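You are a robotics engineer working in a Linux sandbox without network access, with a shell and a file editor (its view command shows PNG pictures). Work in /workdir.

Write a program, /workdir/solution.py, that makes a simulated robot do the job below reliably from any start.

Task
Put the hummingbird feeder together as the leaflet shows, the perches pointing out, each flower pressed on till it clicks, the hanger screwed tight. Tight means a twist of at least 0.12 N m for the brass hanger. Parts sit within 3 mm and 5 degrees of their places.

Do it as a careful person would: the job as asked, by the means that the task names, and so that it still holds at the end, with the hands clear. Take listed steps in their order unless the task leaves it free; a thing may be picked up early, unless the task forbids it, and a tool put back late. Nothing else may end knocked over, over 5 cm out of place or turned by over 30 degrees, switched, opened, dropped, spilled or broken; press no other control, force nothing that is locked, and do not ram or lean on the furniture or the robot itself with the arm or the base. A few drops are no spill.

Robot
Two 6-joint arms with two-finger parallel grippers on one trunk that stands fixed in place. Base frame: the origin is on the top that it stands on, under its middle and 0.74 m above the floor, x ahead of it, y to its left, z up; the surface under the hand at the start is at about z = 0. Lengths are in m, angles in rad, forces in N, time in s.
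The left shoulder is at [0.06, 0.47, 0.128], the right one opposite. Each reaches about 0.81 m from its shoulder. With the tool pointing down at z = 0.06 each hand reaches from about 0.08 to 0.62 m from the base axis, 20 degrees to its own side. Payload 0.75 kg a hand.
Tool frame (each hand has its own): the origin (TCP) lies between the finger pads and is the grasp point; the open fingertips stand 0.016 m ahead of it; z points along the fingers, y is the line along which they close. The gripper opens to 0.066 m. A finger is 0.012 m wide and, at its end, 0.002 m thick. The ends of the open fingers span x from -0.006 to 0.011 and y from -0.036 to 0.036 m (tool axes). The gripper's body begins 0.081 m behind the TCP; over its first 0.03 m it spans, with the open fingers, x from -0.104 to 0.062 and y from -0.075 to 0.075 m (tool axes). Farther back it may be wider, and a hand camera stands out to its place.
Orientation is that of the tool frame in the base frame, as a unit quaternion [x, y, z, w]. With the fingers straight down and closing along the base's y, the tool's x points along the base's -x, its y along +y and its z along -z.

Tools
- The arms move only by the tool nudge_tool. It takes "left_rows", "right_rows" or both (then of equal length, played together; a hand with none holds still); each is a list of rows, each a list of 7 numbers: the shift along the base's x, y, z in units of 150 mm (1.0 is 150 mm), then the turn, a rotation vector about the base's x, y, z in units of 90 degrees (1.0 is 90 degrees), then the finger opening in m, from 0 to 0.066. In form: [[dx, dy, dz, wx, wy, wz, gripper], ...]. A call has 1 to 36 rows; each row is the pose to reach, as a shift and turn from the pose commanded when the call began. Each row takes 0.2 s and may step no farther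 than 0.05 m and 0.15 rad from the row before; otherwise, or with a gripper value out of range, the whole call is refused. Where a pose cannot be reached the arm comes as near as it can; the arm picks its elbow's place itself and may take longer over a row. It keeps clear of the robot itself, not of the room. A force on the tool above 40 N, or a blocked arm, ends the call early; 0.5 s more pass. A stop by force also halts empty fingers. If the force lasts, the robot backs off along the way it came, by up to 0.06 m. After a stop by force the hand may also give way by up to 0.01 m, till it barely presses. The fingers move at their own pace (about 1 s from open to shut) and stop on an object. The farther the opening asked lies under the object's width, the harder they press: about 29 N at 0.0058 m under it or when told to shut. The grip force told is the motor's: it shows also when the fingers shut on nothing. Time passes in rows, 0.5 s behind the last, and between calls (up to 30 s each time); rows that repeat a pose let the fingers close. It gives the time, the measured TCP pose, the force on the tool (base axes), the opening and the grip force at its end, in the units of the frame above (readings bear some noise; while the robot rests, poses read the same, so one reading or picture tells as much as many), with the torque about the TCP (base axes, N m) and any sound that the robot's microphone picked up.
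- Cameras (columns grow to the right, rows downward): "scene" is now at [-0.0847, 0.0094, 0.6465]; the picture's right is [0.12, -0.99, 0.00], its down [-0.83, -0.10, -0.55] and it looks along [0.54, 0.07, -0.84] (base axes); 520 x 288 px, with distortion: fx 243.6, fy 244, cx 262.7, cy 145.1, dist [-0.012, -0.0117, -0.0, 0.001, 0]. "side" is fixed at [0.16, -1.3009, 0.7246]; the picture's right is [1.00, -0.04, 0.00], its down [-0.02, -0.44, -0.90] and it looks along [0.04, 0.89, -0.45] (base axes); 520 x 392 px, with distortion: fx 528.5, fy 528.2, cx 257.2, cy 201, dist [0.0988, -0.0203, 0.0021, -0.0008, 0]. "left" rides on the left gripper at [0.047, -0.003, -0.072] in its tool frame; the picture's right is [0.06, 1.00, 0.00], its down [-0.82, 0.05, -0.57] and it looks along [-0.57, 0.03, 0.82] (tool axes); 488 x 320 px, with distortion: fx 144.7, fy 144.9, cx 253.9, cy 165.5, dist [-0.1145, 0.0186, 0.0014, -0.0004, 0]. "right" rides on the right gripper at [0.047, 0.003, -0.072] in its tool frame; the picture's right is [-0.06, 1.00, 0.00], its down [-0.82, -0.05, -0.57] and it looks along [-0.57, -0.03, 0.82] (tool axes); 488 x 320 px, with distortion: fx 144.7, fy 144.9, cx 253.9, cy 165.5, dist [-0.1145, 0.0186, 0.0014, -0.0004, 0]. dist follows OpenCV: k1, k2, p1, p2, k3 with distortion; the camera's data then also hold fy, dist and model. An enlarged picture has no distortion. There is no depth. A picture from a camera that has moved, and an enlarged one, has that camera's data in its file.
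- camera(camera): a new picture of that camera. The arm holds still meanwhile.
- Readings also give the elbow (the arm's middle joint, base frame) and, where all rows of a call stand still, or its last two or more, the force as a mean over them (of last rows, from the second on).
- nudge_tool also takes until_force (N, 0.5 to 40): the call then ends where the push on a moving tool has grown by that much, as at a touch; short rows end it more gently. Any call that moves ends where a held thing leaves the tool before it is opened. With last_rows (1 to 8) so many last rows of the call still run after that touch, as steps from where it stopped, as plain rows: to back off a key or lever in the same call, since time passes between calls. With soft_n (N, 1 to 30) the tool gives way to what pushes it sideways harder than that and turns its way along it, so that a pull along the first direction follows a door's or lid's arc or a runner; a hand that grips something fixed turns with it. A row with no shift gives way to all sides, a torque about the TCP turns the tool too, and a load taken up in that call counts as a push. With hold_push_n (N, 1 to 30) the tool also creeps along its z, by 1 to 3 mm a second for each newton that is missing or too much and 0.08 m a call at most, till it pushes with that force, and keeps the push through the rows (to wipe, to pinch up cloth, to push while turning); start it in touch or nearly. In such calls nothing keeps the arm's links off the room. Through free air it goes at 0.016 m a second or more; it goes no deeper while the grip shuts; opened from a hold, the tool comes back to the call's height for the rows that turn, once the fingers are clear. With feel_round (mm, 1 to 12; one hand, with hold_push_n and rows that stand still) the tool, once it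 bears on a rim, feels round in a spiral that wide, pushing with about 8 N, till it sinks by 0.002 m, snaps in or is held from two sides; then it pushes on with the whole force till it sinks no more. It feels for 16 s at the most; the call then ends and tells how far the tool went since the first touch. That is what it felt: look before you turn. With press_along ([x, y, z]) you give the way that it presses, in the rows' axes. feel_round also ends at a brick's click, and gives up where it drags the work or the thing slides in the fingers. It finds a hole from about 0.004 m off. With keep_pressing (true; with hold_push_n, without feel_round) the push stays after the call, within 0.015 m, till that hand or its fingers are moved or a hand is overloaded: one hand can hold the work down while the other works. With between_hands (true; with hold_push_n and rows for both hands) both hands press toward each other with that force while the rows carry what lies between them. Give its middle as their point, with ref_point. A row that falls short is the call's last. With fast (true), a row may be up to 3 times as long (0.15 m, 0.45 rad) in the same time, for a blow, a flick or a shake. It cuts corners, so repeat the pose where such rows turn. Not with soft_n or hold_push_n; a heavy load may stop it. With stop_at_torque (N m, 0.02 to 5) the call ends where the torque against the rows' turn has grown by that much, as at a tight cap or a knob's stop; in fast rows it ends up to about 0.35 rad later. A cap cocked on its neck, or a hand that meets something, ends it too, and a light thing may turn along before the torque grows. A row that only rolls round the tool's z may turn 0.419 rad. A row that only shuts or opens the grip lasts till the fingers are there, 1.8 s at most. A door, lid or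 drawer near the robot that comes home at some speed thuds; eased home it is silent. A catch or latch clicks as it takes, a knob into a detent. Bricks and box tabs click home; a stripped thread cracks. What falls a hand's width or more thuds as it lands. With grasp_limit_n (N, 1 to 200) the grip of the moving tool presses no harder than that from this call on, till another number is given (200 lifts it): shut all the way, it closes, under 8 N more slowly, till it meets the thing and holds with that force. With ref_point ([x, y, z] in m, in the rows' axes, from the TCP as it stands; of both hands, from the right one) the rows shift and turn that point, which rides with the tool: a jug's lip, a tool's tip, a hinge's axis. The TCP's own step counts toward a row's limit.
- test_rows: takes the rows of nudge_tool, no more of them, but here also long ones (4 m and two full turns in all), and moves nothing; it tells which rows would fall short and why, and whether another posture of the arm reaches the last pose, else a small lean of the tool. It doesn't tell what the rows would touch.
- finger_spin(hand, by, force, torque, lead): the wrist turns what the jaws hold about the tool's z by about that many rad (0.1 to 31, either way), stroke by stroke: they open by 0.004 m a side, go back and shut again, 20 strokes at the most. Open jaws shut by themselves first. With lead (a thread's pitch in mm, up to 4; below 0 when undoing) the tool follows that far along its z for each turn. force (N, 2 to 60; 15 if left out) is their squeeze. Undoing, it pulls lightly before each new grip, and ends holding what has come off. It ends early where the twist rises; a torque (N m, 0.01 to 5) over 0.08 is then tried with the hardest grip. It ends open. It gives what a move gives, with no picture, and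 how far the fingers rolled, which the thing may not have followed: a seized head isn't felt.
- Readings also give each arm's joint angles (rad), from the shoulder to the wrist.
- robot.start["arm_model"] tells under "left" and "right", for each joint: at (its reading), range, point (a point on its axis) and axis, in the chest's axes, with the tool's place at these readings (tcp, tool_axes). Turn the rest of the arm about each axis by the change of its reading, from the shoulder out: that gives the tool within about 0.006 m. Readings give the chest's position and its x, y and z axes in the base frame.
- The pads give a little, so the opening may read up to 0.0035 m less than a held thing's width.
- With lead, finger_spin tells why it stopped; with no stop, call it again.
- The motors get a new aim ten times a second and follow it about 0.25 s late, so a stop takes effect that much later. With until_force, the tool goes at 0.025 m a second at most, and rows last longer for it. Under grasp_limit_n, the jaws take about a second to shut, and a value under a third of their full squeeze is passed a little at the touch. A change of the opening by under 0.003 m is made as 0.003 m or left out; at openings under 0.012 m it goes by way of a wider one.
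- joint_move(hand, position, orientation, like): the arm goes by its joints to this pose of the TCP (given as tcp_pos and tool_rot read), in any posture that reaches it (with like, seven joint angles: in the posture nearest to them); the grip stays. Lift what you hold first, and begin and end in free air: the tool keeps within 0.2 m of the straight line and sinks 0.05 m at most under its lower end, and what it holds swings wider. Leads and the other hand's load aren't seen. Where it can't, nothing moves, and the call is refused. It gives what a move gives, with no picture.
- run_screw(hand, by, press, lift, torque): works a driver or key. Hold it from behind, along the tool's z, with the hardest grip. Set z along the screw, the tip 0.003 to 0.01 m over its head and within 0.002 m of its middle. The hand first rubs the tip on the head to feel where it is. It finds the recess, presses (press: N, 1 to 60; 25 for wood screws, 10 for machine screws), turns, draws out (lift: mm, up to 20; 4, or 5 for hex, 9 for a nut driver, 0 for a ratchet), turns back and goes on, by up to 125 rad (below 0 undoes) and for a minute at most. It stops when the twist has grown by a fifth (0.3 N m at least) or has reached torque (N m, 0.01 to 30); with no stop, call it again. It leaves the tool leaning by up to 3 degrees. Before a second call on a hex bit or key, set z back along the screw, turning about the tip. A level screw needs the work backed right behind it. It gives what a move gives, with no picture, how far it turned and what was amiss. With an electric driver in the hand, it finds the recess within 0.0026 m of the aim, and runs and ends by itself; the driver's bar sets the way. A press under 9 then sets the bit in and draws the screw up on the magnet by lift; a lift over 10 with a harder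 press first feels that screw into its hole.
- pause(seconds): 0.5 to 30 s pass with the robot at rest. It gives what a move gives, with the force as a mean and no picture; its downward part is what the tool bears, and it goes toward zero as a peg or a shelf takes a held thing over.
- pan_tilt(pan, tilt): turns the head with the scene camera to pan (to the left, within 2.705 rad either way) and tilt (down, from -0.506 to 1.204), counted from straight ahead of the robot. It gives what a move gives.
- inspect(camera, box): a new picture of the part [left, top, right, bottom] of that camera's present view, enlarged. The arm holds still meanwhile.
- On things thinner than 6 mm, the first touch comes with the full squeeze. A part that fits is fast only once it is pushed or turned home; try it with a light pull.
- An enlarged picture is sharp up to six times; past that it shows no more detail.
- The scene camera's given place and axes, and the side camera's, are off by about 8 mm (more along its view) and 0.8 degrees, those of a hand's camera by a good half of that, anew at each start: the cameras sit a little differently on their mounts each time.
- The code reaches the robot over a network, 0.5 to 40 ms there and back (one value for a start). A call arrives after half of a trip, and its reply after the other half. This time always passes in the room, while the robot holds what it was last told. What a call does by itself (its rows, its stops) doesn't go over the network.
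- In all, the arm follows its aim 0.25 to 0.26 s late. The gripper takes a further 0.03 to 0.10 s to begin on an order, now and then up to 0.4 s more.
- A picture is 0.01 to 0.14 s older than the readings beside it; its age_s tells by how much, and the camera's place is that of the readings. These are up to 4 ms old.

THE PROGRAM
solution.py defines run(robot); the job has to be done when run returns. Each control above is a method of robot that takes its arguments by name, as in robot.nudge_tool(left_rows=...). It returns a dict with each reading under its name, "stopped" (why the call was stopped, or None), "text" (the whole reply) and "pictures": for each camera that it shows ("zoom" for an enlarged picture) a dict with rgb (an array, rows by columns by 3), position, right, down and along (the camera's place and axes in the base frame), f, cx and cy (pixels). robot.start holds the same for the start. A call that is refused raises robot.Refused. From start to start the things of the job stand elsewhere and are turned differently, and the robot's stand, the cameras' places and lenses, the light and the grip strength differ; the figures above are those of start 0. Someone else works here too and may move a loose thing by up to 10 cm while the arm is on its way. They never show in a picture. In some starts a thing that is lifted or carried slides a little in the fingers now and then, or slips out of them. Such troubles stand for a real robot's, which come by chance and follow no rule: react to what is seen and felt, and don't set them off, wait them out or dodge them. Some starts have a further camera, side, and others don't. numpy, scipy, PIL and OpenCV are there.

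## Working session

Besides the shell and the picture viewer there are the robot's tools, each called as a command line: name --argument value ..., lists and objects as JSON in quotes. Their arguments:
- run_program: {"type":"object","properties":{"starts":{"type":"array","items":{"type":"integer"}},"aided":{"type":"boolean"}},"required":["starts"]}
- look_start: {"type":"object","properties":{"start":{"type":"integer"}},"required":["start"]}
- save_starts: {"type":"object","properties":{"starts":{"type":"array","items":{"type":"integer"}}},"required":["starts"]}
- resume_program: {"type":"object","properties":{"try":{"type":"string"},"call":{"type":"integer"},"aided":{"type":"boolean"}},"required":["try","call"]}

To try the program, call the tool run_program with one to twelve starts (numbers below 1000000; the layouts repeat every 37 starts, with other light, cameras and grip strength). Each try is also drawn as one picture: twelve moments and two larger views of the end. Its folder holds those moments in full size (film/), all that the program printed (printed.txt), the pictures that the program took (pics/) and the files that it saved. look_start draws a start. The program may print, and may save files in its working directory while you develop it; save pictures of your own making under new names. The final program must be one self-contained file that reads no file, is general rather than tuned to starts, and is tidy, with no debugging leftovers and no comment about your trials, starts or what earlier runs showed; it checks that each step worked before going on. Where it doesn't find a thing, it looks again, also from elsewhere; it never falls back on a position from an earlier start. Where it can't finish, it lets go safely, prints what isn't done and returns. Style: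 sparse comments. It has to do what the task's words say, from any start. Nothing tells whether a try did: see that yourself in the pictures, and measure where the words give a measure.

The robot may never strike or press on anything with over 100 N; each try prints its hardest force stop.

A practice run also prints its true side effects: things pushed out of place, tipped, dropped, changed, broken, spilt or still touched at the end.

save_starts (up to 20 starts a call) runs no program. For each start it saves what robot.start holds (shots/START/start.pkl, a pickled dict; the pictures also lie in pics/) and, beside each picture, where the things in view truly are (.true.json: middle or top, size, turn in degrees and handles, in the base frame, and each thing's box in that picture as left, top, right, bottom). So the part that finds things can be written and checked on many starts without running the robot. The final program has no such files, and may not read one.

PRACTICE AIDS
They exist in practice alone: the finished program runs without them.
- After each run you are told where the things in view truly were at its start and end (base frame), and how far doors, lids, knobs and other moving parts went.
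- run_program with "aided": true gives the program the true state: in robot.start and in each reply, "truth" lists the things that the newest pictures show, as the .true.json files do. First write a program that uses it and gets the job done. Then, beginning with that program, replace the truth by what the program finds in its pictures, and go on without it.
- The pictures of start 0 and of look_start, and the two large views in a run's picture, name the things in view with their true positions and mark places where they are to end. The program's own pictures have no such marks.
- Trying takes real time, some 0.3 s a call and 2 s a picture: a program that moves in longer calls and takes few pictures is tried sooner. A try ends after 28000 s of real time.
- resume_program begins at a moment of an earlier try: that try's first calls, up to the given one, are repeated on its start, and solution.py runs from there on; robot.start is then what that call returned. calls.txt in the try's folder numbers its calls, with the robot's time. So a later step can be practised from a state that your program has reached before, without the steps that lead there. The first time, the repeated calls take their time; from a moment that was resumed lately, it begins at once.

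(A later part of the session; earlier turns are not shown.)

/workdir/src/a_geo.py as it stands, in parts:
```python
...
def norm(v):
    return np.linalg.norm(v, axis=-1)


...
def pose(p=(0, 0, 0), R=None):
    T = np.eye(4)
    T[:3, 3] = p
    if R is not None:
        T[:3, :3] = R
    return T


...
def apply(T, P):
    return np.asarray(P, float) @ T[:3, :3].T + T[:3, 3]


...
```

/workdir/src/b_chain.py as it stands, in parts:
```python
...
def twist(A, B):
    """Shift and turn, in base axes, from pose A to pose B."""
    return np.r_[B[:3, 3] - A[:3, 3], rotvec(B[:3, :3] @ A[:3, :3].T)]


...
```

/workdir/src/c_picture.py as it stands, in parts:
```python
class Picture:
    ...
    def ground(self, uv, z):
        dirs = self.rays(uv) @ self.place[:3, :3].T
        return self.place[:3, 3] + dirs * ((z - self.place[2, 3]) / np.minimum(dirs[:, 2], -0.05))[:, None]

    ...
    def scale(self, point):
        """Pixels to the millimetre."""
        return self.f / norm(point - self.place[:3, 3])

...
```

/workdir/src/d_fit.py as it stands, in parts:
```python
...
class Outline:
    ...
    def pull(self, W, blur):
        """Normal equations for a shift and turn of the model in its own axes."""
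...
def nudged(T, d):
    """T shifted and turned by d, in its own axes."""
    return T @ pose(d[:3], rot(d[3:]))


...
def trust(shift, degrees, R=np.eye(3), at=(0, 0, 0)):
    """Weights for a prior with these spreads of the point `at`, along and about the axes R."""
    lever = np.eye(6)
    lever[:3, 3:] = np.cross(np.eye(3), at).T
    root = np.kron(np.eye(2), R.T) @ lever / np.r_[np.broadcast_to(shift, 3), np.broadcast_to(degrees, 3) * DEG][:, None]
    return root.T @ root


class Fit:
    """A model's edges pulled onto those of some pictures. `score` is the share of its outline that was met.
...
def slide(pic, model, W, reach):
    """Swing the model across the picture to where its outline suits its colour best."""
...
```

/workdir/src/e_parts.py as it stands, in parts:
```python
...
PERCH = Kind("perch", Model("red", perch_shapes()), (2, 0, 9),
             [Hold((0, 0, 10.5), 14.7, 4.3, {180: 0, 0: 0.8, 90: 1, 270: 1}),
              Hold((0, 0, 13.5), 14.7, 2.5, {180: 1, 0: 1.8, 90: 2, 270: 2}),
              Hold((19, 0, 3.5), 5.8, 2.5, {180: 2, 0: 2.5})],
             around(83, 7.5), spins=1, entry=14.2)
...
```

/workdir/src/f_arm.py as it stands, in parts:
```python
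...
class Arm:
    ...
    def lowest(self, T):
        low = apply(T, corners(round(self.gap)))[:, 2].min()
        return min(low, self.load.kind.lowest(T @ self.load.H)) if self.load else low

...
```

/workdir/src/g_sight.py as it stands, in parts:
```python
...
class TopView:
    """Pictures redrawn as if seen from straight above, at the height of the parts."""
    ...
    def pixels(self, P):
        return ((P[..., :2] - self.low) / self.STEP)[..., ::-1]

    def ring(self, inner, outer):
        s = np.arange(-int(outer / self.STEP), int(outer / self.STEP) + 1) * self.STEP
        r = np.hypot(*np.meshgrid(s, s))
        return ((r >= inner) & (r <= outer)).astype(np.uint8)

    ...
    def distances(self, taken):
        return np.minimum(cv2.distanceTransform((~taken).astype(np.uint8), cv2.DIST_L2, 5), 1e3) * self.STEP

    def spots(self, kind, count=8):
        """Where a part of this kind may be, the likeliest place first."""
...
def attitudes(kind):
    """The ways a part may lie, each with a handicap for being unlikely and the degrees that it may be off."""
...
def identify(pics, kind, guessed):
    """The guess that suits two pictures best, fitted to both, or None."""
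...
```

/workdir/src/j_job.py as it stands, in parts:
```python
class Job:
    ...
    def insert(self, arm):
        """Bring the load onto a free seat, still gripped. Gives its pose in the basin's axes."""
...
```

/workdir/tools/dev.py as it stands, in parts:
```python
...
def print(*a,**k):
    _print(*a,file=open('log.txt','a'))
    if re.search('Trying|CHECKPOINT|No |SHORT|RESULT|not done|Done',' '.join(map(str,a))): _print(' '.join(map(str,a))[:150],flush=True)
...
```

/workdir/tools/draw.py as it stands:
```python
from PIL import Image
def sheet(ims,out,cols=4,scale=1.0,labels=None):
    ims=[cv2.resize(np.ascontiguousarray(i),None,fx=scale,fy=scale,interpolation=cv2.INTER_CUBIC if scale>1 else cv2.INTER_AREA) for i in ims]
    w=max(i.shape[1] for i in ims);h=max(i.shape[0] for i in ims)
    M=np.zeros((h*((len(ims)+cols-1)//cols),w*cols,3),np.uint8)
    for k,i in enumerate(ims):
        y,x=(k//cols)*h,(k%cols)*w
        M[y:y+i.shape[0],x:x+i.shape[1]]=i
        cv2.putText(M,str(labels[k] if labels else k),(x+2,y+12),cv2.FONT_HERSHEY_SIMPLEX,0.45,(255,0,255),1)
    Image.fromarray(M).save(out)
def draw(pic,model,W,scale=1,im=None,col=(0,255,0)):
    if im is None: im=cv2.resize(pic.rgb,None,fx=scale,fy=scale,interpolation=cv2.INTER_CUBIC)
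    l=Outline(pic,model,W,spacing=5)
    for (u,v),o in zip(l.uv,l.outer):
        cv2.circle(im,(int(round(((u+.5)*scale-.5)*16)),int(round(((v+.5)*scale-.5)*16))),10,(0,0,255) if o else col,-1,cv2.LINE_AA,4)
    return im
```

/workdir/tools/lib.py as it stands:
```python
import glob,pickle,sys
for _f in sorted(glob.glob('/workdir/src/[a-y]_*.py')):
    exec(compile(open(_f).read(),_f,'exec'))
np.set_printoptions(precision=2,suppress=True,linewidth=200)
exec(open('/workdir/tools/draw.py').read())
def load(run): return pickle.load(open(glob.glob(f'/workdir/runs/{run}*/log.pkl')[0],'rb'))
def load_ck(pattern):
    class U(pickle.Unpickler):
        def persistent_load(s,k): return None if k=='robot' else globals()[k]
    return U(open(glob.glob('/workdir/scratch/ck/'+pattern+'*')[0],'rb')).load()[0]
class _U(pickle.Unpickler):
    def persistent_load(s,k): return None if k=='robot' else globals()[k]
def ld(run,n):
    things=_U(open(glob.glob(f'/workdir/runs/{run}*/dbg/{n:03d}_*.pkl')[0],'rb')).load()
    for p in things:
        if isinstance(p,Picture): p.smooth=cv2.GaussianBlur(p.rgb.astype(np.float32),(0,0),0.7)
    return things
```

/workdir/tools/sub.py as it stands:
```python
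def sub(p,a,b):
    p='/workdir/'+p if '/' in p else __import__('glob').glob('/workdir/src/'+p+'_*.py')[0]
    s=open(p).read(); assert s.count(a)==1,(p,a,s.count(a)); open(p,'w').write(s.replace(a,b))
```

View /workdir/scratch/a.png

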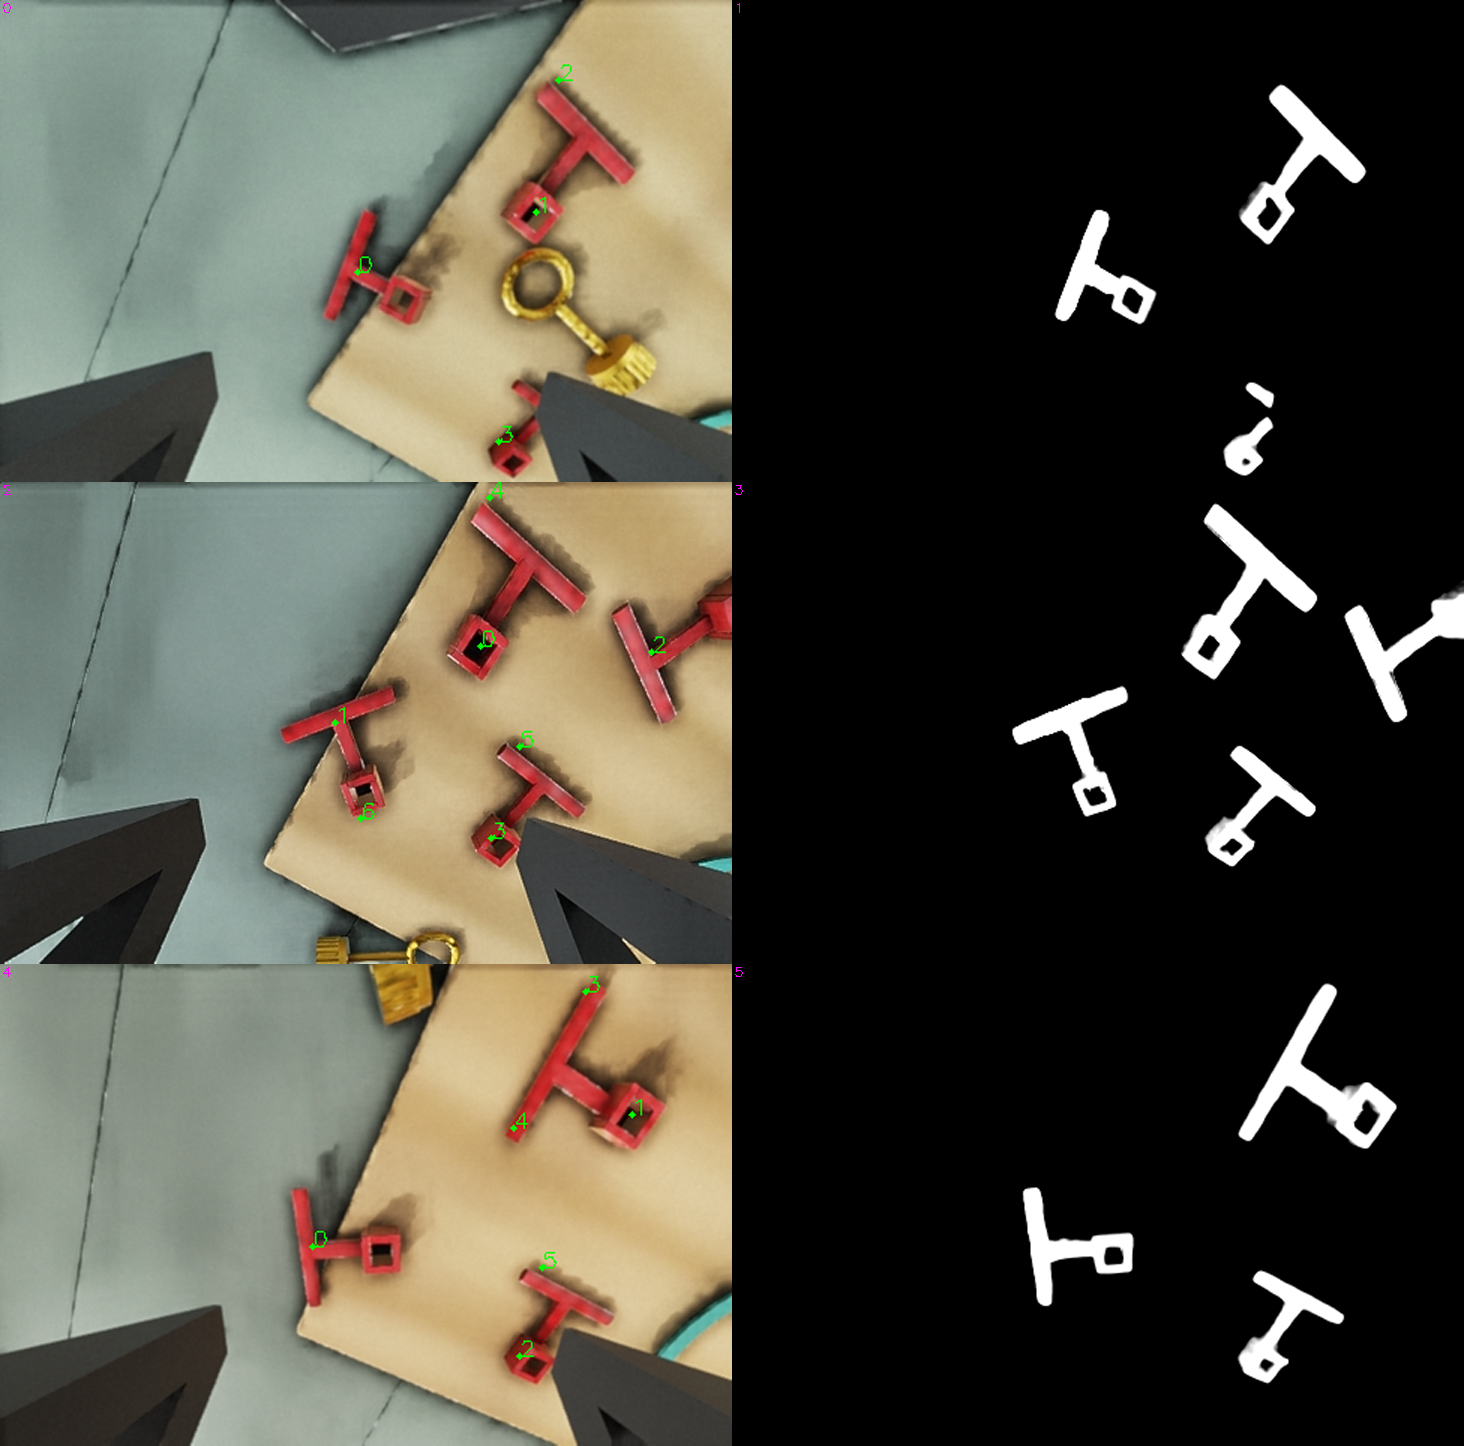

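```bash
cd /workdir && python3 - <<'E'
import sys; sys.path.insert(0,'tools')
from sub import sub
sub('g',"""            own = own * (self.distances(large) > sizes[1] + 22)
""","""            own = own * (self.distances(large) > sizes[1] + 22)
        if kind is PERCH:
            own = cv2.morphologyEx(own, cv2.MORPH_CLOSE, self.ring(0, 6))
""")
sub('g',"""    for floor, (R, handicap, spread) in itertools.product(floors, attitudes(kind)):
        W = pose(R=R)
        height = apply(W, kind.mark)[2] - kind.lowest(W) + floor
        W, score = slide(pic, kind.model, pose(pic.ground(uv, height)[0] - R @ kind.mark, R), 11 * pic.scale(at))
""","""    marks = [kind.mark] + [np.array([29, 0, 3])] * (kind is PERCH)
    for floor, mark, (R, handicap, spread) in itertools.product(floors, marks, attitudes(kind)):
        height = (R @ mark)[2] - kind.lowest(pose(R=R)) + floor
        W, score = slide(pic, kind.model, pose(pic.ground(uv, height)[0] - R @ mark, R), 11 * pic.scale(at))
""")
E
time OMP_NUM_THREADS=1 python3 scratch/bench.py perch;  OMP_NUM_THREADS=1 python3 scratch/bench.py guard
```

```text
perch 32 / 32 mean [0.24 1.72 0.12] sd [4.71 2.41 0.84] time 2.7 score 0.94
start10 38 bee guard NONE true tilt 78 0.4s
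start10 43 bee guard score 0.89/0.74 d [5.83 3.99 5.79] dtilt 1 tilt 1 low 16.2 true tilt 0 0.7s
start17 28 bee guard NONE true tilt 78 0.7s
start17 34 bee guard score 0.73/0.82 d [ 1.12  2.12 -3.41] dtilt 3 tilt 81 low -4.3 true tilt 78 0.7s
start18 28 bee guard NONE true tilt 78 0.5s
start18 29 bee guard NONE true tilt 0 0.5s
start3 35 bee guard score 0.69/0.68 d [ 1.49 -6.32  7.48] dtilt 2 tilt 2 low 7.9 true tilt 0 0.6s
start3 37 bee guard score 0.77/0.69 d [ 3.06 -1.78 15.01] dtilt 178 tilt 178 low 25.6 true tilt 0 0.7s
start3 41 bee guard score 0.96/0.76 d [ 2.11 -3.06  4.65] dtilt 1 tilt 1 low 15.1 true tilt 0 0.7s
start9 32 bee guard score 0.74/0.53 d [-5.1  -3.52 16.27] dtilt 175 tilt 175 low 27.5 true tilt 0 0.7s
bee guard 22 / 32 mean [-0.45 -0.64  1.72] sd [3.24 3.95 1.2 ] time 0.6 score 0.93
real	0m44.283s
user	1m25.983s
sys	0m0.315s
```

View /workdir/scratch/a.png

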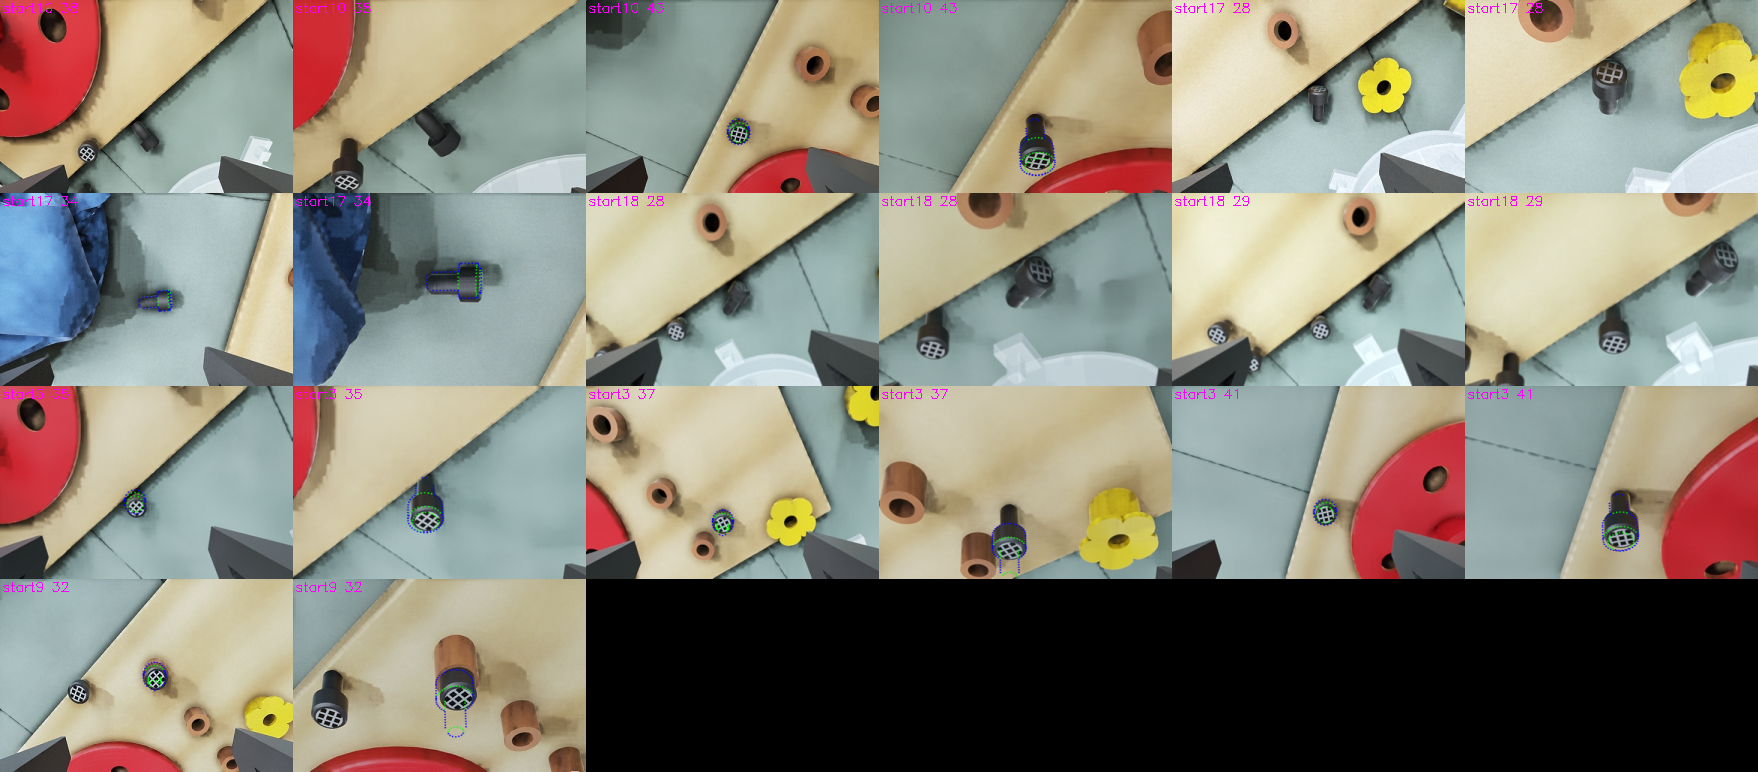

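```bash
cd /workdir && cat > scratch/t1.py <<'E'
exec(open('/workdir/tools/lib.py').read())
ims=[]
for run,n in (('17',34),('10',38),('10',43),('9',32),('17',28),('18',28),('3',41),('3',37)):
    pic,other,kind,at,t,basin=_U(open(glob.glob(f'/workdir/runs/025_start{run}/dbg/{n:03d}_*.pkl')[0],'rb')).load()
    print(run,n,{k:v for k,v in t.items() if k not in('box','name')})
    for p in (pic,other):
        u,v=p.pixels(np.array(t['centre'])*1000)[0].astype(int); r=int(28*p.scale(at))
        im=np.pad(p.rgb,((r,r),(r,r),(0,0)))[v:v+2*r,u:u+2*r]
        im=(255*(im/255.)**0.7).astype(np.uint8)
        ims.append(cv2.resize(im,(420,420),interpolation=cv2.INTER_CUBIC))
sheet(ims,'/workdir/scratch/a.png',4,1)
E
python3 scratch/t1.py
```

```text
17 34 {'centre': [0.294, -0.428, 0.006], 'size': [0.015, 0.015, 0.025], 'yaw': -127.0, 'tilt': 78, 'foot_top_z': [-0.005, 0.018]}
10 38 {'centre': [0.345, -0.081, 0.007], 'size': [0.015, 0.015, 0.025], 'yaw': 1.0, 'tilt': 78, 'foot_top_z': [-0.003, 0.017]}
10 43 {'centre': [0.318, -0.303, 0.023], 'size': [0.015, 0.015, 0.025], 'yaw': 14.0, 'tilt': 0, 'foot_top_z': [0.01, 0.035]}
9 32 {'centre': [0.265, -0.225, 0.024], 'size': [0.015, 0.015, 0.025], 'yaw': -90.0, 'tilt': 0, 'foot_top_z': [0.011, 0.036]}
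17 28 {'centre': [0.275, -0.124, 0.006], 'size': [0.015, 0.015, 0.025], 'yaw': -178.0, 'tilt': 78, 'foot_top_z': [-0.005, 0.018]}
18 28 {'centre': [0.28, -0.075, 0.006], 'size': [0.015, 0.015, 0.025], 'yaw': 79.0, 'tilt': 78, 'foot_top_z': [-0.005, 0.018]}
3 41 {'centre': [0.387, -0.348, 0.023], 'size': [0.015, 0.015, 0.025], 'yaw': 30.0, 'tilt': 0, 'foot_top_z': [0.01, 0.035]}
3 37 {'centre': [0.238, -0.186, 0.023], 'size': [0.015, 0.015, 0.025], 'yaw': -6.0, 'tilt': 0, 'foot_top_z': [0.01, 0.035]}
```

View /workdir/scratch/a.png

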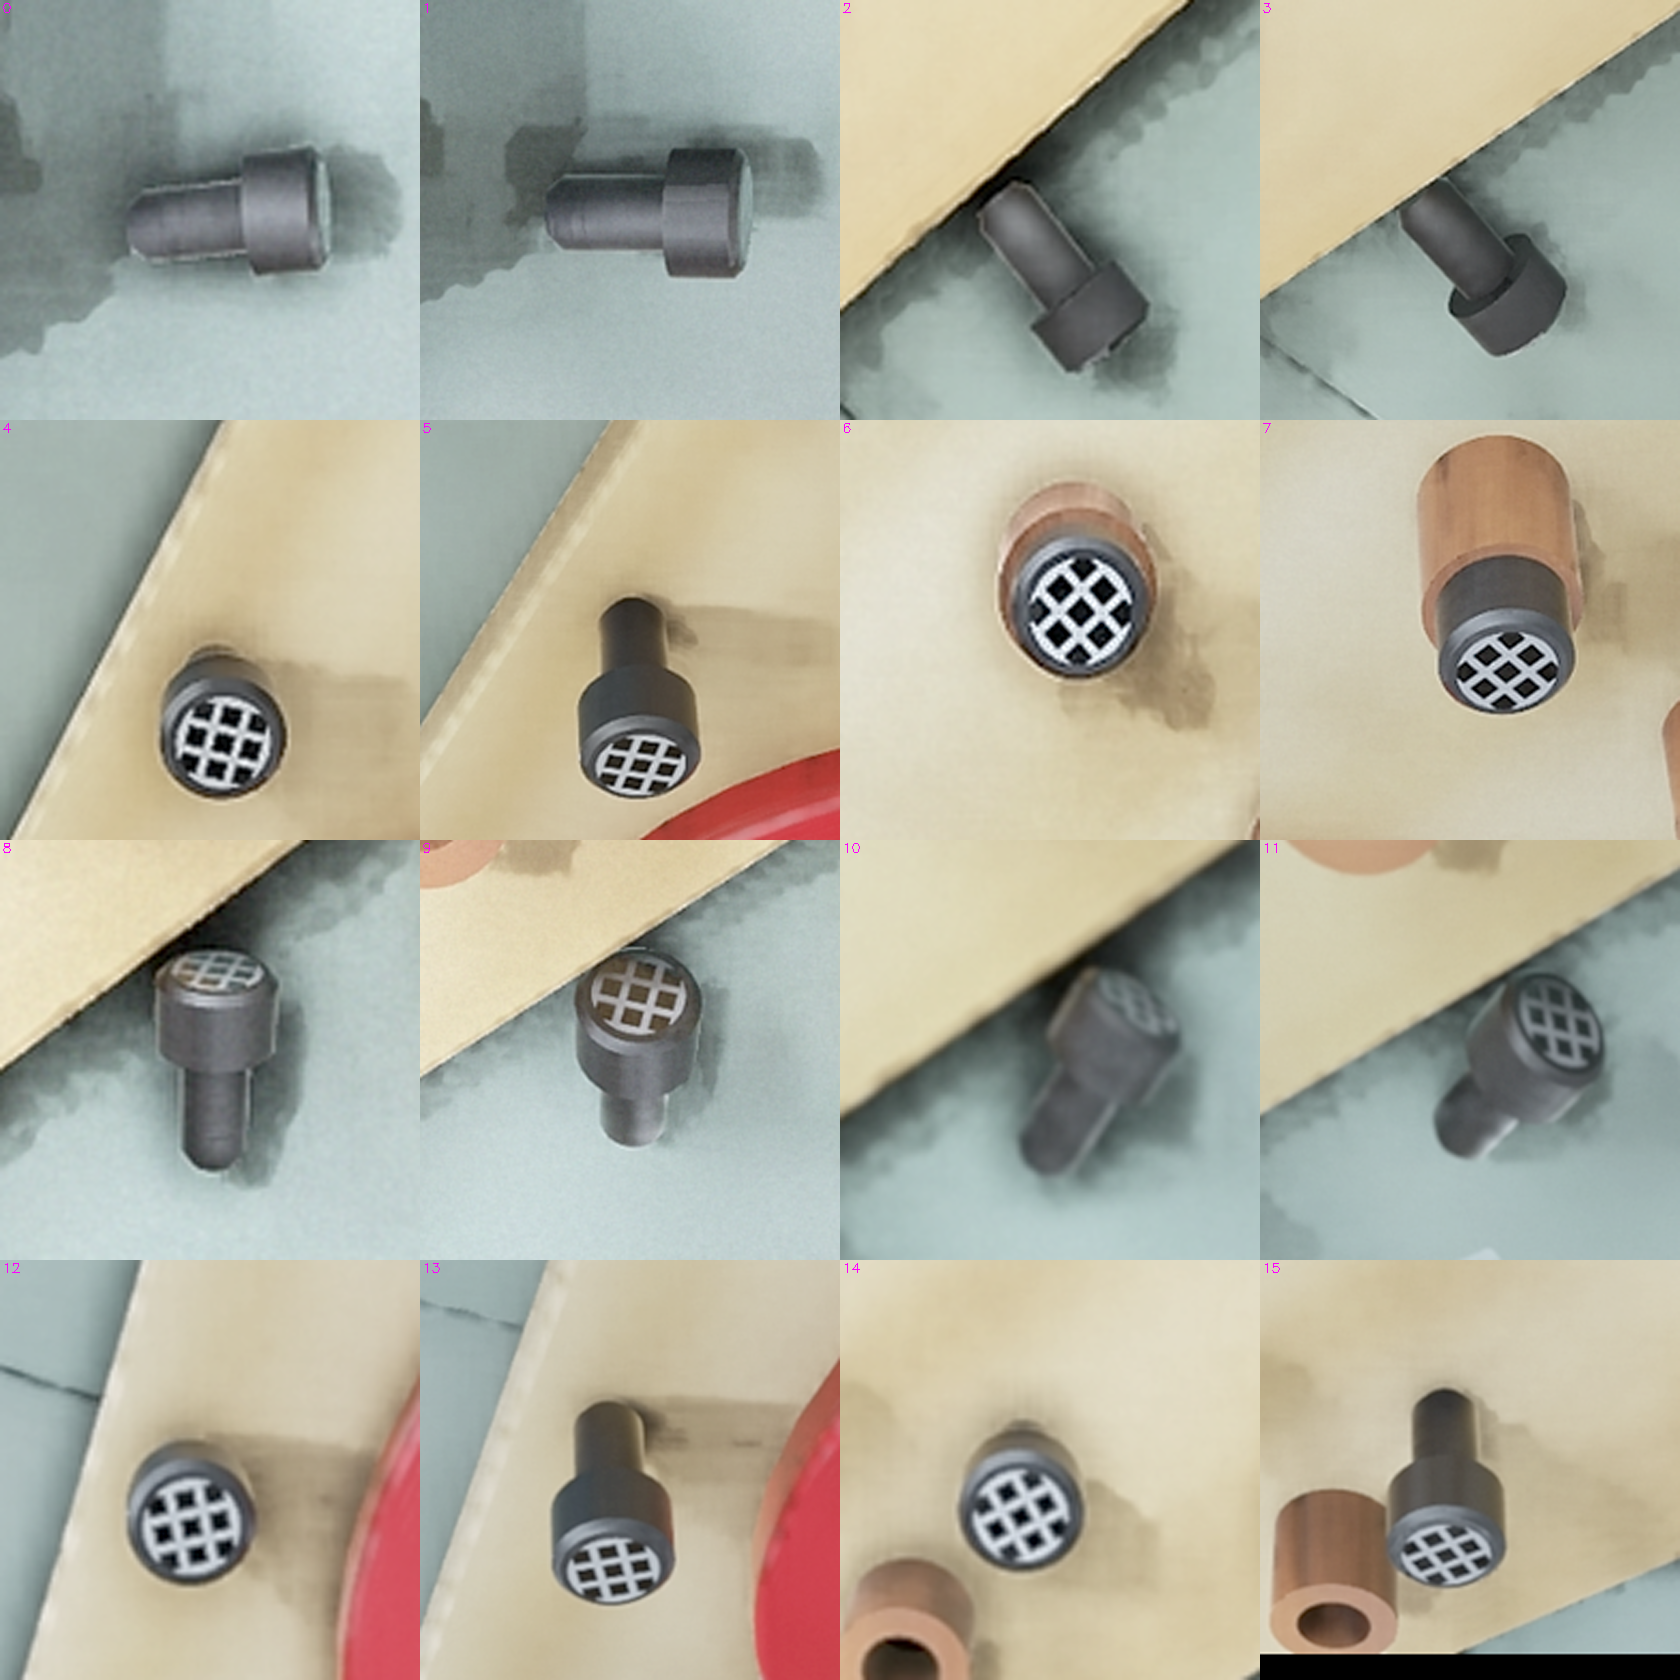

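```bash
cd /workdir && python3 - <<'E'
import sys; sys.path.insert(0,'tools')
from sub import sub
sub('d','''            out = 2 * (1 - v)
''','''            r, g, b = np.moveaxis(pic.smooth + 25, 2, 0)
            out = 1.2 * (1 - v) + 5 * np.minimum((np.minimum(r, b) * 3 + np.maximum(r, b)) / (4 * g), 1.05)
''')
sub('d','''    def pull(self, W, blur):
        """Normal equations for a shift and turn of the model in its own axes."""''','''    def pull(self, W, blur, swell):
        """Normal equations for a shift and turn of the model in its own axes. The outline may be `swell` pixels too wide."""''')
sub('d','''        J = np.hstack([G, np.cross(self.P, G)])
''','''        J = np.column_stack([G, np.cross(self.P, G), self.outer])
''')
sub('d','''        return J.T @ (J * weight[:, None]), J.T @ (weight * (share * off).sum(1) / total)
''','''        H, g = J.T @ (J * weight[:, None]), J.T @ (weight * (share * off).sum(1) / total)
        tie = H[:6, 6] / (H[6, 6] + swell ** -2)
        return H[:6, :6] - np.outer(tie, H[6, :6]), g[:6] - tie * g[6]
''')
sub('d','''line.pull(nudged(W, S @ drift), blur)''','''line.pull(nudged(W, S @ drift), blur, swell)''')
sub('d','''prior, expected=None):''','''prior, expected=None, swell=0.01):''')
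sub('g','''    fit = Fit(pics, kind.model, W, np.clip(reach * pics[0].scale(W[:3, 3]), 6, 18), prior)
''','''    swell = 0.4 if len(pics) > 1 else 0.01
    fit = Fit(pics, kind.model, W, np.clip(reach * pics[0].scale(W[:3, 3]), 6, 18), prior, swell=swell)
''')
sub('g','''fit.W, 6, prior, W)


def guesses''','''fit.W, 6, prior, W, swell)


def guesses''')
E
OMP_NUM_THREADS=1 python3 scratch/bench.py guard v
```

```text
start1 28 bee guard score 0.97/0.90 d [-1.62 -1.01  1.35] dtilt 0 tilt 0 low 1.8 true tilt 0 0.7s
start1 30 bee guard score 0.99/0.90 d [-1.84 -1.48  3.67] dtilt 0 tilt 0 low 14.2 true tilt 0 0.7s
start1 31 bee guard score 0.90/0.89 d [-1.97 -1.17  2.08] dtilt 0 tilt 0 low 12.6 true tilt 0 0.7s
start1 32 bee guard score 0.90/0.87 d [-1.25 -0.82  1.47] dtilt -0 tilt 5 low 11.8 true tilt 5 0.7s
start10 37 bee guard score 0.94/0.83 d [4.11 6.62 2.05] dtilt 1 tilt 1 low 2.5 true tilt 0 0.7s
start10 38 bee guard NONE true tilt 78 0.7s
start10 39 bee guard score 0.97/0.90 d [4.51 6.2  2.41] dtilt 0 tilt 0 low 12.9 true tilt 0 0.7s
start10 43 bee guard score 0.97/0.85 d [6.28 4.39 4.2 ] dtilt 1 tilt 1 low 14.7 true tilt 0 0.7s
start11 26 bee guard score 0.94/0.68 d [-2.57 -4.18  2.59] dtilt -1 tilt 179 low 3.2 true tilt 180 0.7s
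start11 28 bee guard score 0.90/0.79 d [-2.53 -2.07  1.47] dtilt 2 tilt 2 low 1.9 true tilt 0 0.7s
start11 29 bee guard score 0.92/0.83 d [-2.85 -2.69  2.22] dtilt 1 tilt 1 low 12.7 true tilt 0 0.6s
start11 33 bee guard score 0.99/0.85 d [-6.4  -4.59  2.34] dtilt 1 tilt 1 low 12.8 true tilt 0 0.6s
start15 28 bee guard score 0.98/0.89 d [ 4.49 -4.08  0.54] dtilt 0 tilt 0 low 11.0 true tilt 0 0.6s
start15 30 bee guard score 0.90/0.90 d [ 3.64 -5.6   0.94] dtilt 1 tilt 1 low 1.4 true tilt 0 0.6s
start15 31 bee guard score 0.99/0.87 d [ 3.17 -4.37 -0.17] dtilt 1 tilt 1 low 10.3 true tilt 0 0.6s
start15 32 bee guard score 0.98/0.90 d [ 3.44 -4.29 -0.32] dtilt 0 tilt 0 low 10.2 true tilt 0 0.7s
start17 28 bee guard score 0.84/0.80 d [0.31 0.83 2.96] dtilt -1 tilt 77 low 2.4 true tilt 78 0.7s
start17 29 bee guard score 0.98/0.88 d [0.   0.55 2.4 ] dtilt 0 tilt 0 low 2.9 true tilt 0 0.7s
start17 31 bee guard score 0.99/0.90 d [0.07 0.78 1.86] dtilt 0 tilt 0 low 12.3 true tilt 0 0.7s
start17 34 bee guard score 0.84/0.82 d [ 0.76  2.03 -1.97] dtilt 3 tilt 81 low -2.8 true tilt 78 0.7s
start18 28 bee guard score 0.72/0.64 d [-2.04  4.48  4.49] dtilt -2 tilt 76 low 3.9 true tilt 78 0.4s
start18 29 bee guard score 0.90/0.82 d [-1.36  6.44  3.25] dtilt 2 tilt 2 low 3.6 true tilt 0 0.7s
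start18 30 bee guard score 0.94/0.84 d [-1.01  7.45  3.7 ] dtilt 1 tilt 1 low 14.2 true tilt 0 0.7s
start18 32 bee guard score 0.98/0.75 d [-0.08  7.48  2.6 ] dtilt 1 tilt 1 low 13.1 true tilt 0 0.7s
start3 35 bee guard score 0.86/0.87 d [ 3.68 -2.46  3.85] dtilt 1 tilt 1 low 4.3 true tilt 0 0.7s
start3 37 bee guard score 0.97/0.85 d [ 2.88 -2.16  3.18] dtilt 1 tilt 1 low 13.7 true tilt 0 0.7s
start3 39 bee guard score 0.94/0.90 d [ 2.28 -2.04  3.2 ] dtilt 1 tilt 1 low 13.7 true tilt 0 0.7s
start3 41 bee guard score 0.99/0.85 d [ 2.12 -2.95  4.36] dtilt 1 tilt 1 low 14.8 true tilt 0 0.7s
start9 28 bee guard score 0.93/0.89 d [-3.52 -1.01 -0.04] dtilt 1 tilt 1 low 10.4 true tilt 0 0.7s
start9 30 bee guard score 0.86/0.89 d [-4.22 -0.66  0.44] dtilt 1 tilt 1 low 10.9 true tilt 0 0.7s
start9 32 bee guard score 0.80/0.94 d [-4.91 -1.78 -0.17] dtilt 1 tilt 1 low 11.3 true tilt 0 0.7s
start9 33 bee guard score 0.99/0.88 d [-5.45 -2.39  0.44] dtilt 1 tilt 1 low 10.9 true tilt 0 0.7s
bee guard 30 / 32 mean [ 0.01 -0.3   1.9 ] sd [3.29 3.8  1.52] time 0.7 score 0.93
```

```bash
cd /workdir && OMP_NUM_THREADS=1 python3 scratch/bench.py all v > scratch/o.txt; python3 - <<'E'
import re,collections
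D=collections.defaultdict(list)
for l in open('/workdir/scratch/o.txt'):
    m=re.match(r'(start\d+) (\d+) (.*?) score.*d \[(.*?)\].*low (\S+)',l)
    if m:
        low=float(m[5]); d=list(map(float,m[4].split())); D[m[1]].append('%s%+.1f(%.0f,%.0f)'%(m[3][0],low-(10 if low>6 else 0),d[0],d[1]))
    else: print(l.strip())
for k,v in D.items(): print(k,' '.join(v))
E
grep -h calibrated runs/025_*/log.txt
```

```text
start10 38 bee guard NONE true tilt 78 0.6s
start15 29 flower NONE true tilt 0 0.6s
start15 34 hanger NONE true tilt None 1.4s
perch 31 / 32 mean [ 0.09  1.52 -0.85] sd [4.41 2.47 0.9 ] time 2.8 score 0.94
bee guard 30 / 32 mean [ 0.01 -0.3   1.9 ] sd [3.29 3.8  1.52] time 0.7 score 0.93
flower 30 / 32 mean [0.52 0.69 1.48] sd [3.48 2.3  1.07] time 1.0 score 0.97
ant moat 7 / 8 mean [-1.46  1.68 -0.56] sd [3.23 2.84 1.09] time 0.8 score 0.94
hanger 5 / 7 mean [0. 0. 0.] sd [0. 0. 0.] time 1.5 score 0.88
start1 p-2.8(4,2) a-1.3(3,2) p-0.7(2,3) h+0.0(0,0) p-1.4(3,3) p-1.2(2,2) f+3.0(-1,-1) b+1.8(-2,-1) f-1.3(-1,-1) b+4.2(-2,-1) b+2.6(-2,-1) b+1.8(-1,-1) f+2.4(-2,-1) f+1.1(-2,-0)
start10 a+2.0(-7,-0) p+0.0(-6,-0) p-0.4(-6,0) p-0.3(-6,-0) p-0.6(-7,-1) h+2.6(0,0) f+2.8(4,3) b+2.5(4,7) b+2.9(5,6) f+1.5(6,4) f+2.2(7,4) f+3.2(7,3) b+4.7(6,4)
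start11 p-2.2(-2,-3) a-1.0(-2,-3) p-1.0(-3,-2) p-0.8(-2,-2) p-1.7(-2,-4) b+3.2(-3,-4) f+3.1(-2,0) b+1.9(-3,-2) b+2.7(-3,-3) f+1.2(-3,-0) f+0.6(-4,0) f+0.6(-4,-1) b+2.8(-6,-5)
start15 a-0.9(3,4) p-1.5(4,4) p+0.7(3,5) p-0.9(3,4) p-0.5(4,4) f+0.6(5,-3) f+0.9(4,-3) b+1.0(4,-4) b+1.4(4,-6) b+0.3(3,-4) b+0.2(3,-4) f-0.5(3,-2)
start17 p+0.0(11,3) a+0.9(11,1) h+0.5(0,0) p-0.9(11,2) p-0.1(10,1) p-0.1(10,1) f+1.6(0,2) b+2.4(0,1) b+2.9(0,1) f+0.3(1,2) b+2.3(0,1) f+2.5(0,2) f+1.0(1,2) b-2.8(1,2)
start18 h+0.1(0,0) a-1.0(-3,-1) p-2.9(-2,-1) p-1.7(-3,0) p-1.1(-2,0) p-2.7(-3,-0) f+0.3(-2,4) b+3.9(-2,4) b+3.6(-1,6) b+4.2(-1,7) f+1.1(-1,3) b+3.1(-0,7) f-0.3(0,5) f-0.0(1,4)
start3 a+0.2(-3,6) p-0.2(-2,4) h+2.0(0,0) p-0.4(-1,5) p+0.2(-1,5) p+0.3(-0,5) b+4.3(4,-2) f+1.4(3,-1) b+3.7(3,-2) f+1.3(3,-1) b+3.7(2,-2) f+2.9(2,-1) b+4.8(2,-3) f+1.8(2,-1)
start9 h+0.9(0,0) p-1.6(-0,3) a+0.5(-2,3) p-0.9(-2,2) p-1.0(-0,3) p+0.2(-0,3) f+2.1(1,3) b+0.4(-4,-1) f+2.5(-5,-0) b+0.9(-4,-1) f+1.3(-5,-1) b+1.3(-5,-2) b+0.9(-5,-2) f+1.2(-5,-1)
[  29    34] calibrated left [ 1.1  0.2  0.1 -3.  -1.1 -0.6] [257.6  96.2   0. ] tilt 0@0 yaw -11 misfits [0.9 1.5 1.  1.2 0.5 0.9 1. ] mount [-1.8 -1.3  2.3  0.   0.5 -0. ]
[  56    66] calibrated right [-0.1  0.3 -0.2  0.1  0.8  2.4] [255.1  92.7   0. ] tilt 0@0 yaw -11 misfits [1.2 1.9 0.7 1.1 1.5 2.2 2.6] mount [-2.3 -1.4 -5.6  0.4  0.1  0.2]
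[  52    66] calibrated left [ 0.  -0.1 -0.1  0.1  2.3  1.1] [334.5  45.1   0. ] tilt 0@0 yaw 40 misfits [3.2 3.5 1.2 2.6 1.5 1.3 3.1] mount [ 2.4  5.5 -0.4  0.2  0.1  0.2]
[  78    98] calibrated right [-0.1  0.3 -0.4  2.7 -2.2 -0.6] [344.4  52.1   0. ] tilt 0@0 yaw 41 misfits [1.1 0.5 2.6 2.6 1.5 2.3 3.3] mount [ 0.2 -1.5 -7.4 -0.1  0.1 -0.1]
[  29    34] calibrated right [-1.1 -0.1  0.4  0.6  1.9 -3.1] [310.4   0.2   0. ] tilt 0@0 yaw 41 misfits [1.2 2.9 2.9 2.6 0.9 2.6 4. ] mount [ 0.1  1.3  7.7 -0.6 -0.3 -0. ]
[  55    65] calibrated left [-0.9  0.1 -0.1  3.1  0.7 -5.9] [309.7  -0.7   0. ] tilt 0@0 yaw 40 misfits [4.4 1.8 1.2 1.4 0.8 1.  0.9] mount [-3.5  0.4  1.8  0.1  0.1 -0.3]
[  29    36] calibrated left [ 1.3  0.1  0.3 -4.8 -1.4  4.9] [244.7  73.7   0. ] tilt 0@0 yaw -38 misfits [1.2 1.5 1.6 1.6 1.6 1.8 3.3] mount [-2.2  3.6 -5.  -0.1 -0.4  0.2]
[  56    69] calibrated right [ 0.  -0.   0.6 -1.7 -1.5 -0.3] [247.   65.7   0. ] tilt 0@0 yaw -39 misfits [0.9 1.4 2.2 3.1 0.8 1.8 3.1] mount [1.  1.8 4.6 0.1 0.2 0. ]
[  29    35] calibrated left [ 2.   0.2 -0.3 -5.4 -2.7 -1.7] [253.4   9.8   0. ] tilt 0@0 yaw 40 misfits [2.9 3.4 1.3 3.3 1.2 1.4 3. ] mount [ 0.6  5.3 -4.1  0.1  0.7  0.2]
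[  56    70] calibrated right [-0.7  0.2 -0.   1.9  0.2  0.4] [244.9   9.5   0. ] tilt 0@0 yaw 40 misfits [1.8 2.2 1.4 2.  2.1 1.7 2.5] mount [  6.6  -1.9 -10.2   0.3   0.3   0.4]
[  29    35] calibrated left [ 0.3 -0.2  0.5 -0.2  0.1 -0.1] [308.5  43.1   0. ] tilt 0@0 yaw -3 misfits [0.9 1.6 0.8 2.2 1.5 1.3 3.3] mount [-3.5  1.4 -4.5  0.1 -0.   0.4]
[  55    66] calibrated right [ 0.4 -0.6  0.5  1.9 -2.1 -1.3] [308.6  50.3   0. ] tilt 0@0 yaw -2 misfits [1.6 1.2 3.9 5.6 3.4 5.4 8.3] mount [-1.7  6.8 -8.8 -0.3  0.7 -0.2]
[  49    58] calibrated right [-0.6 -0.3  0.1  0.5 -0.4  1. ] [167.4 -11.9   0. ] tilt 0@0 yaw -3 misfits [2.1 1.6 1.6 2.8 1.3 3.3] mount [ 4.4  1.3  1.6  0.4 -0.  -0.2]
[  78    90] calibrated left [ 0.1  0.2 -0.2 -2.7  1.4  0.1] [164.5  -6.6   0. ] tilt 0@0 yaw -2 misfits [2.3 1.2 1.4 0.8 0.5 0.7 1.8] mount [-1.1  4.  -1.3 -0.2  0.5  0.3]
[  29    35] calibrated left [ 0.1  0.1 -0.  -1.5  0.6  0.2] [348.9 123.6   0. ] tilt 0@0 yaw -4 misfits [0.6 1.1 1.9 2.3 0.8 1.2 2.3] mount [ 3.3 -2.1 -7.8  0.   0.1 -0.2]
[  55    69] calibrated right [-0.3  0.2  0.4 -0.2  1.5 -2.1] [345.1 118.9   0. ] tilt 0@0 yaw -4 misfits [1.7 2.6 4.1 6.4 2.8 4.1 5.7] mount [-3.1 -0.4  1.5 -0.1  0.3 -0.3]
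```

```bash
cd /workdir && cat > scratch/t1.py <<'E'
exec(open('/workdir/tools/lib.py').read())
ims=[]
for run,n in (('17',34),('10',43),('17',28),('3',41),('1',30),('11',26),('1',27),('10',42)):
    pic,other,kind,at,t,basin=_U(open(glob.glob(f'/workdir/runs/025_start{run}/dbg/{n:03d}_*.pkl')[0],'rb')).load()
    for p in (pic,other): p.smooth=cv2.GaussianBlur(p.rgb.astype(np.float32),(0,0),0.7)
    reach=kind.radius+45
    spot=sorted(TopView([pic],at-reach-20,at+reach+20).spots(kind)[:3],key=lambda s:norm(s-at))[0]
    fit=identify([pic,other],kind,guesses(pic,kind,spot,(5,)))
    for p in (pic,other):
        W=fit.W if p is pic else Fit([p],kind.model,fit.W,5,trust([3,3,.05],.05,fit.W[:3,:3].T)).W
        print(run,n,kind.name,twist(fit.W,W)[:3],kind.lowest(W),p.scale(at))
        q=copy.copy(p); q.rgb=(255*(p.rgb/255.)**0.7).astype(np.uint8)
        k=4; im=draw(q,kind.model,W,k)
        u,v=(p.pixels(apply(W,[0,0,12]))[0]*k).astype(int); r=int((kind.radius+3)*p.scale(at)*k)
        im=np.pad(im,((r,r),(r,r),(0,0)))[v:v+2*r,u:u+2*r]
        ims.append(cv2.resize(im,(420,420),interpolation=cv2.INTER_CUBIC))
sheet(ims,'/workdir/scratch/a.png',4,1)
E
python3 scratch/t1.py
```

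```text
17 34 bee guard [0. 0. 0.] -2.813511296133857 2.1054386522397435
17 34 bee guard [1.17 0.41 0.02] -2.7888052738240874 3.4358623939737405
10 43 bee guard [0. 0. 0.] 14.671819699847775 2.1684156787494815
10 43 bee guard [-1.68 -1.17 -0.06] 14.616283308492257 3.533358099452047
17 28 bee guard [0. 0. 0.] 2.369682765687406 2.1023662487085697
17 28 bee guard [-1.1  -1.28 -0.04] 2.328984511452241 3.5231091097441554
3 41 bee guard [0. 0. 0.] 14.827182546410336 2.1884417535122656
3 41 bee guard [-1.79 -0.13 -0.05] 14.776558572300116 3.5565403746272244
1 30 bee guard [0. 0. 0.] 14.153293669031195 2.141112537128729
1 30 bee guard [-1.34 -1.85 -0.07] 14.087563106636129 3.5883535792842842
11 26 bee guard [0. 0. 0.] 3.2006956230852026 2.0618980530940334
11 26 bee guard [-1.24 -1.79 -0.04] 3.166042661553206 3.47867790055013
1 27 flower [0. 0. 0.] 2.9983578587421307 2.017443760110303
1 27 flower [-0.23 -1.41 -0.05] 2.9564370643543185 3.255188163462245
10 42 flower [0. 0. 0.] 3.2457182561376183 2.0799886378658496
10 42 flower [ 0.17 -1.45  0.  ] 3.25185606662777 3.39714733352759
```

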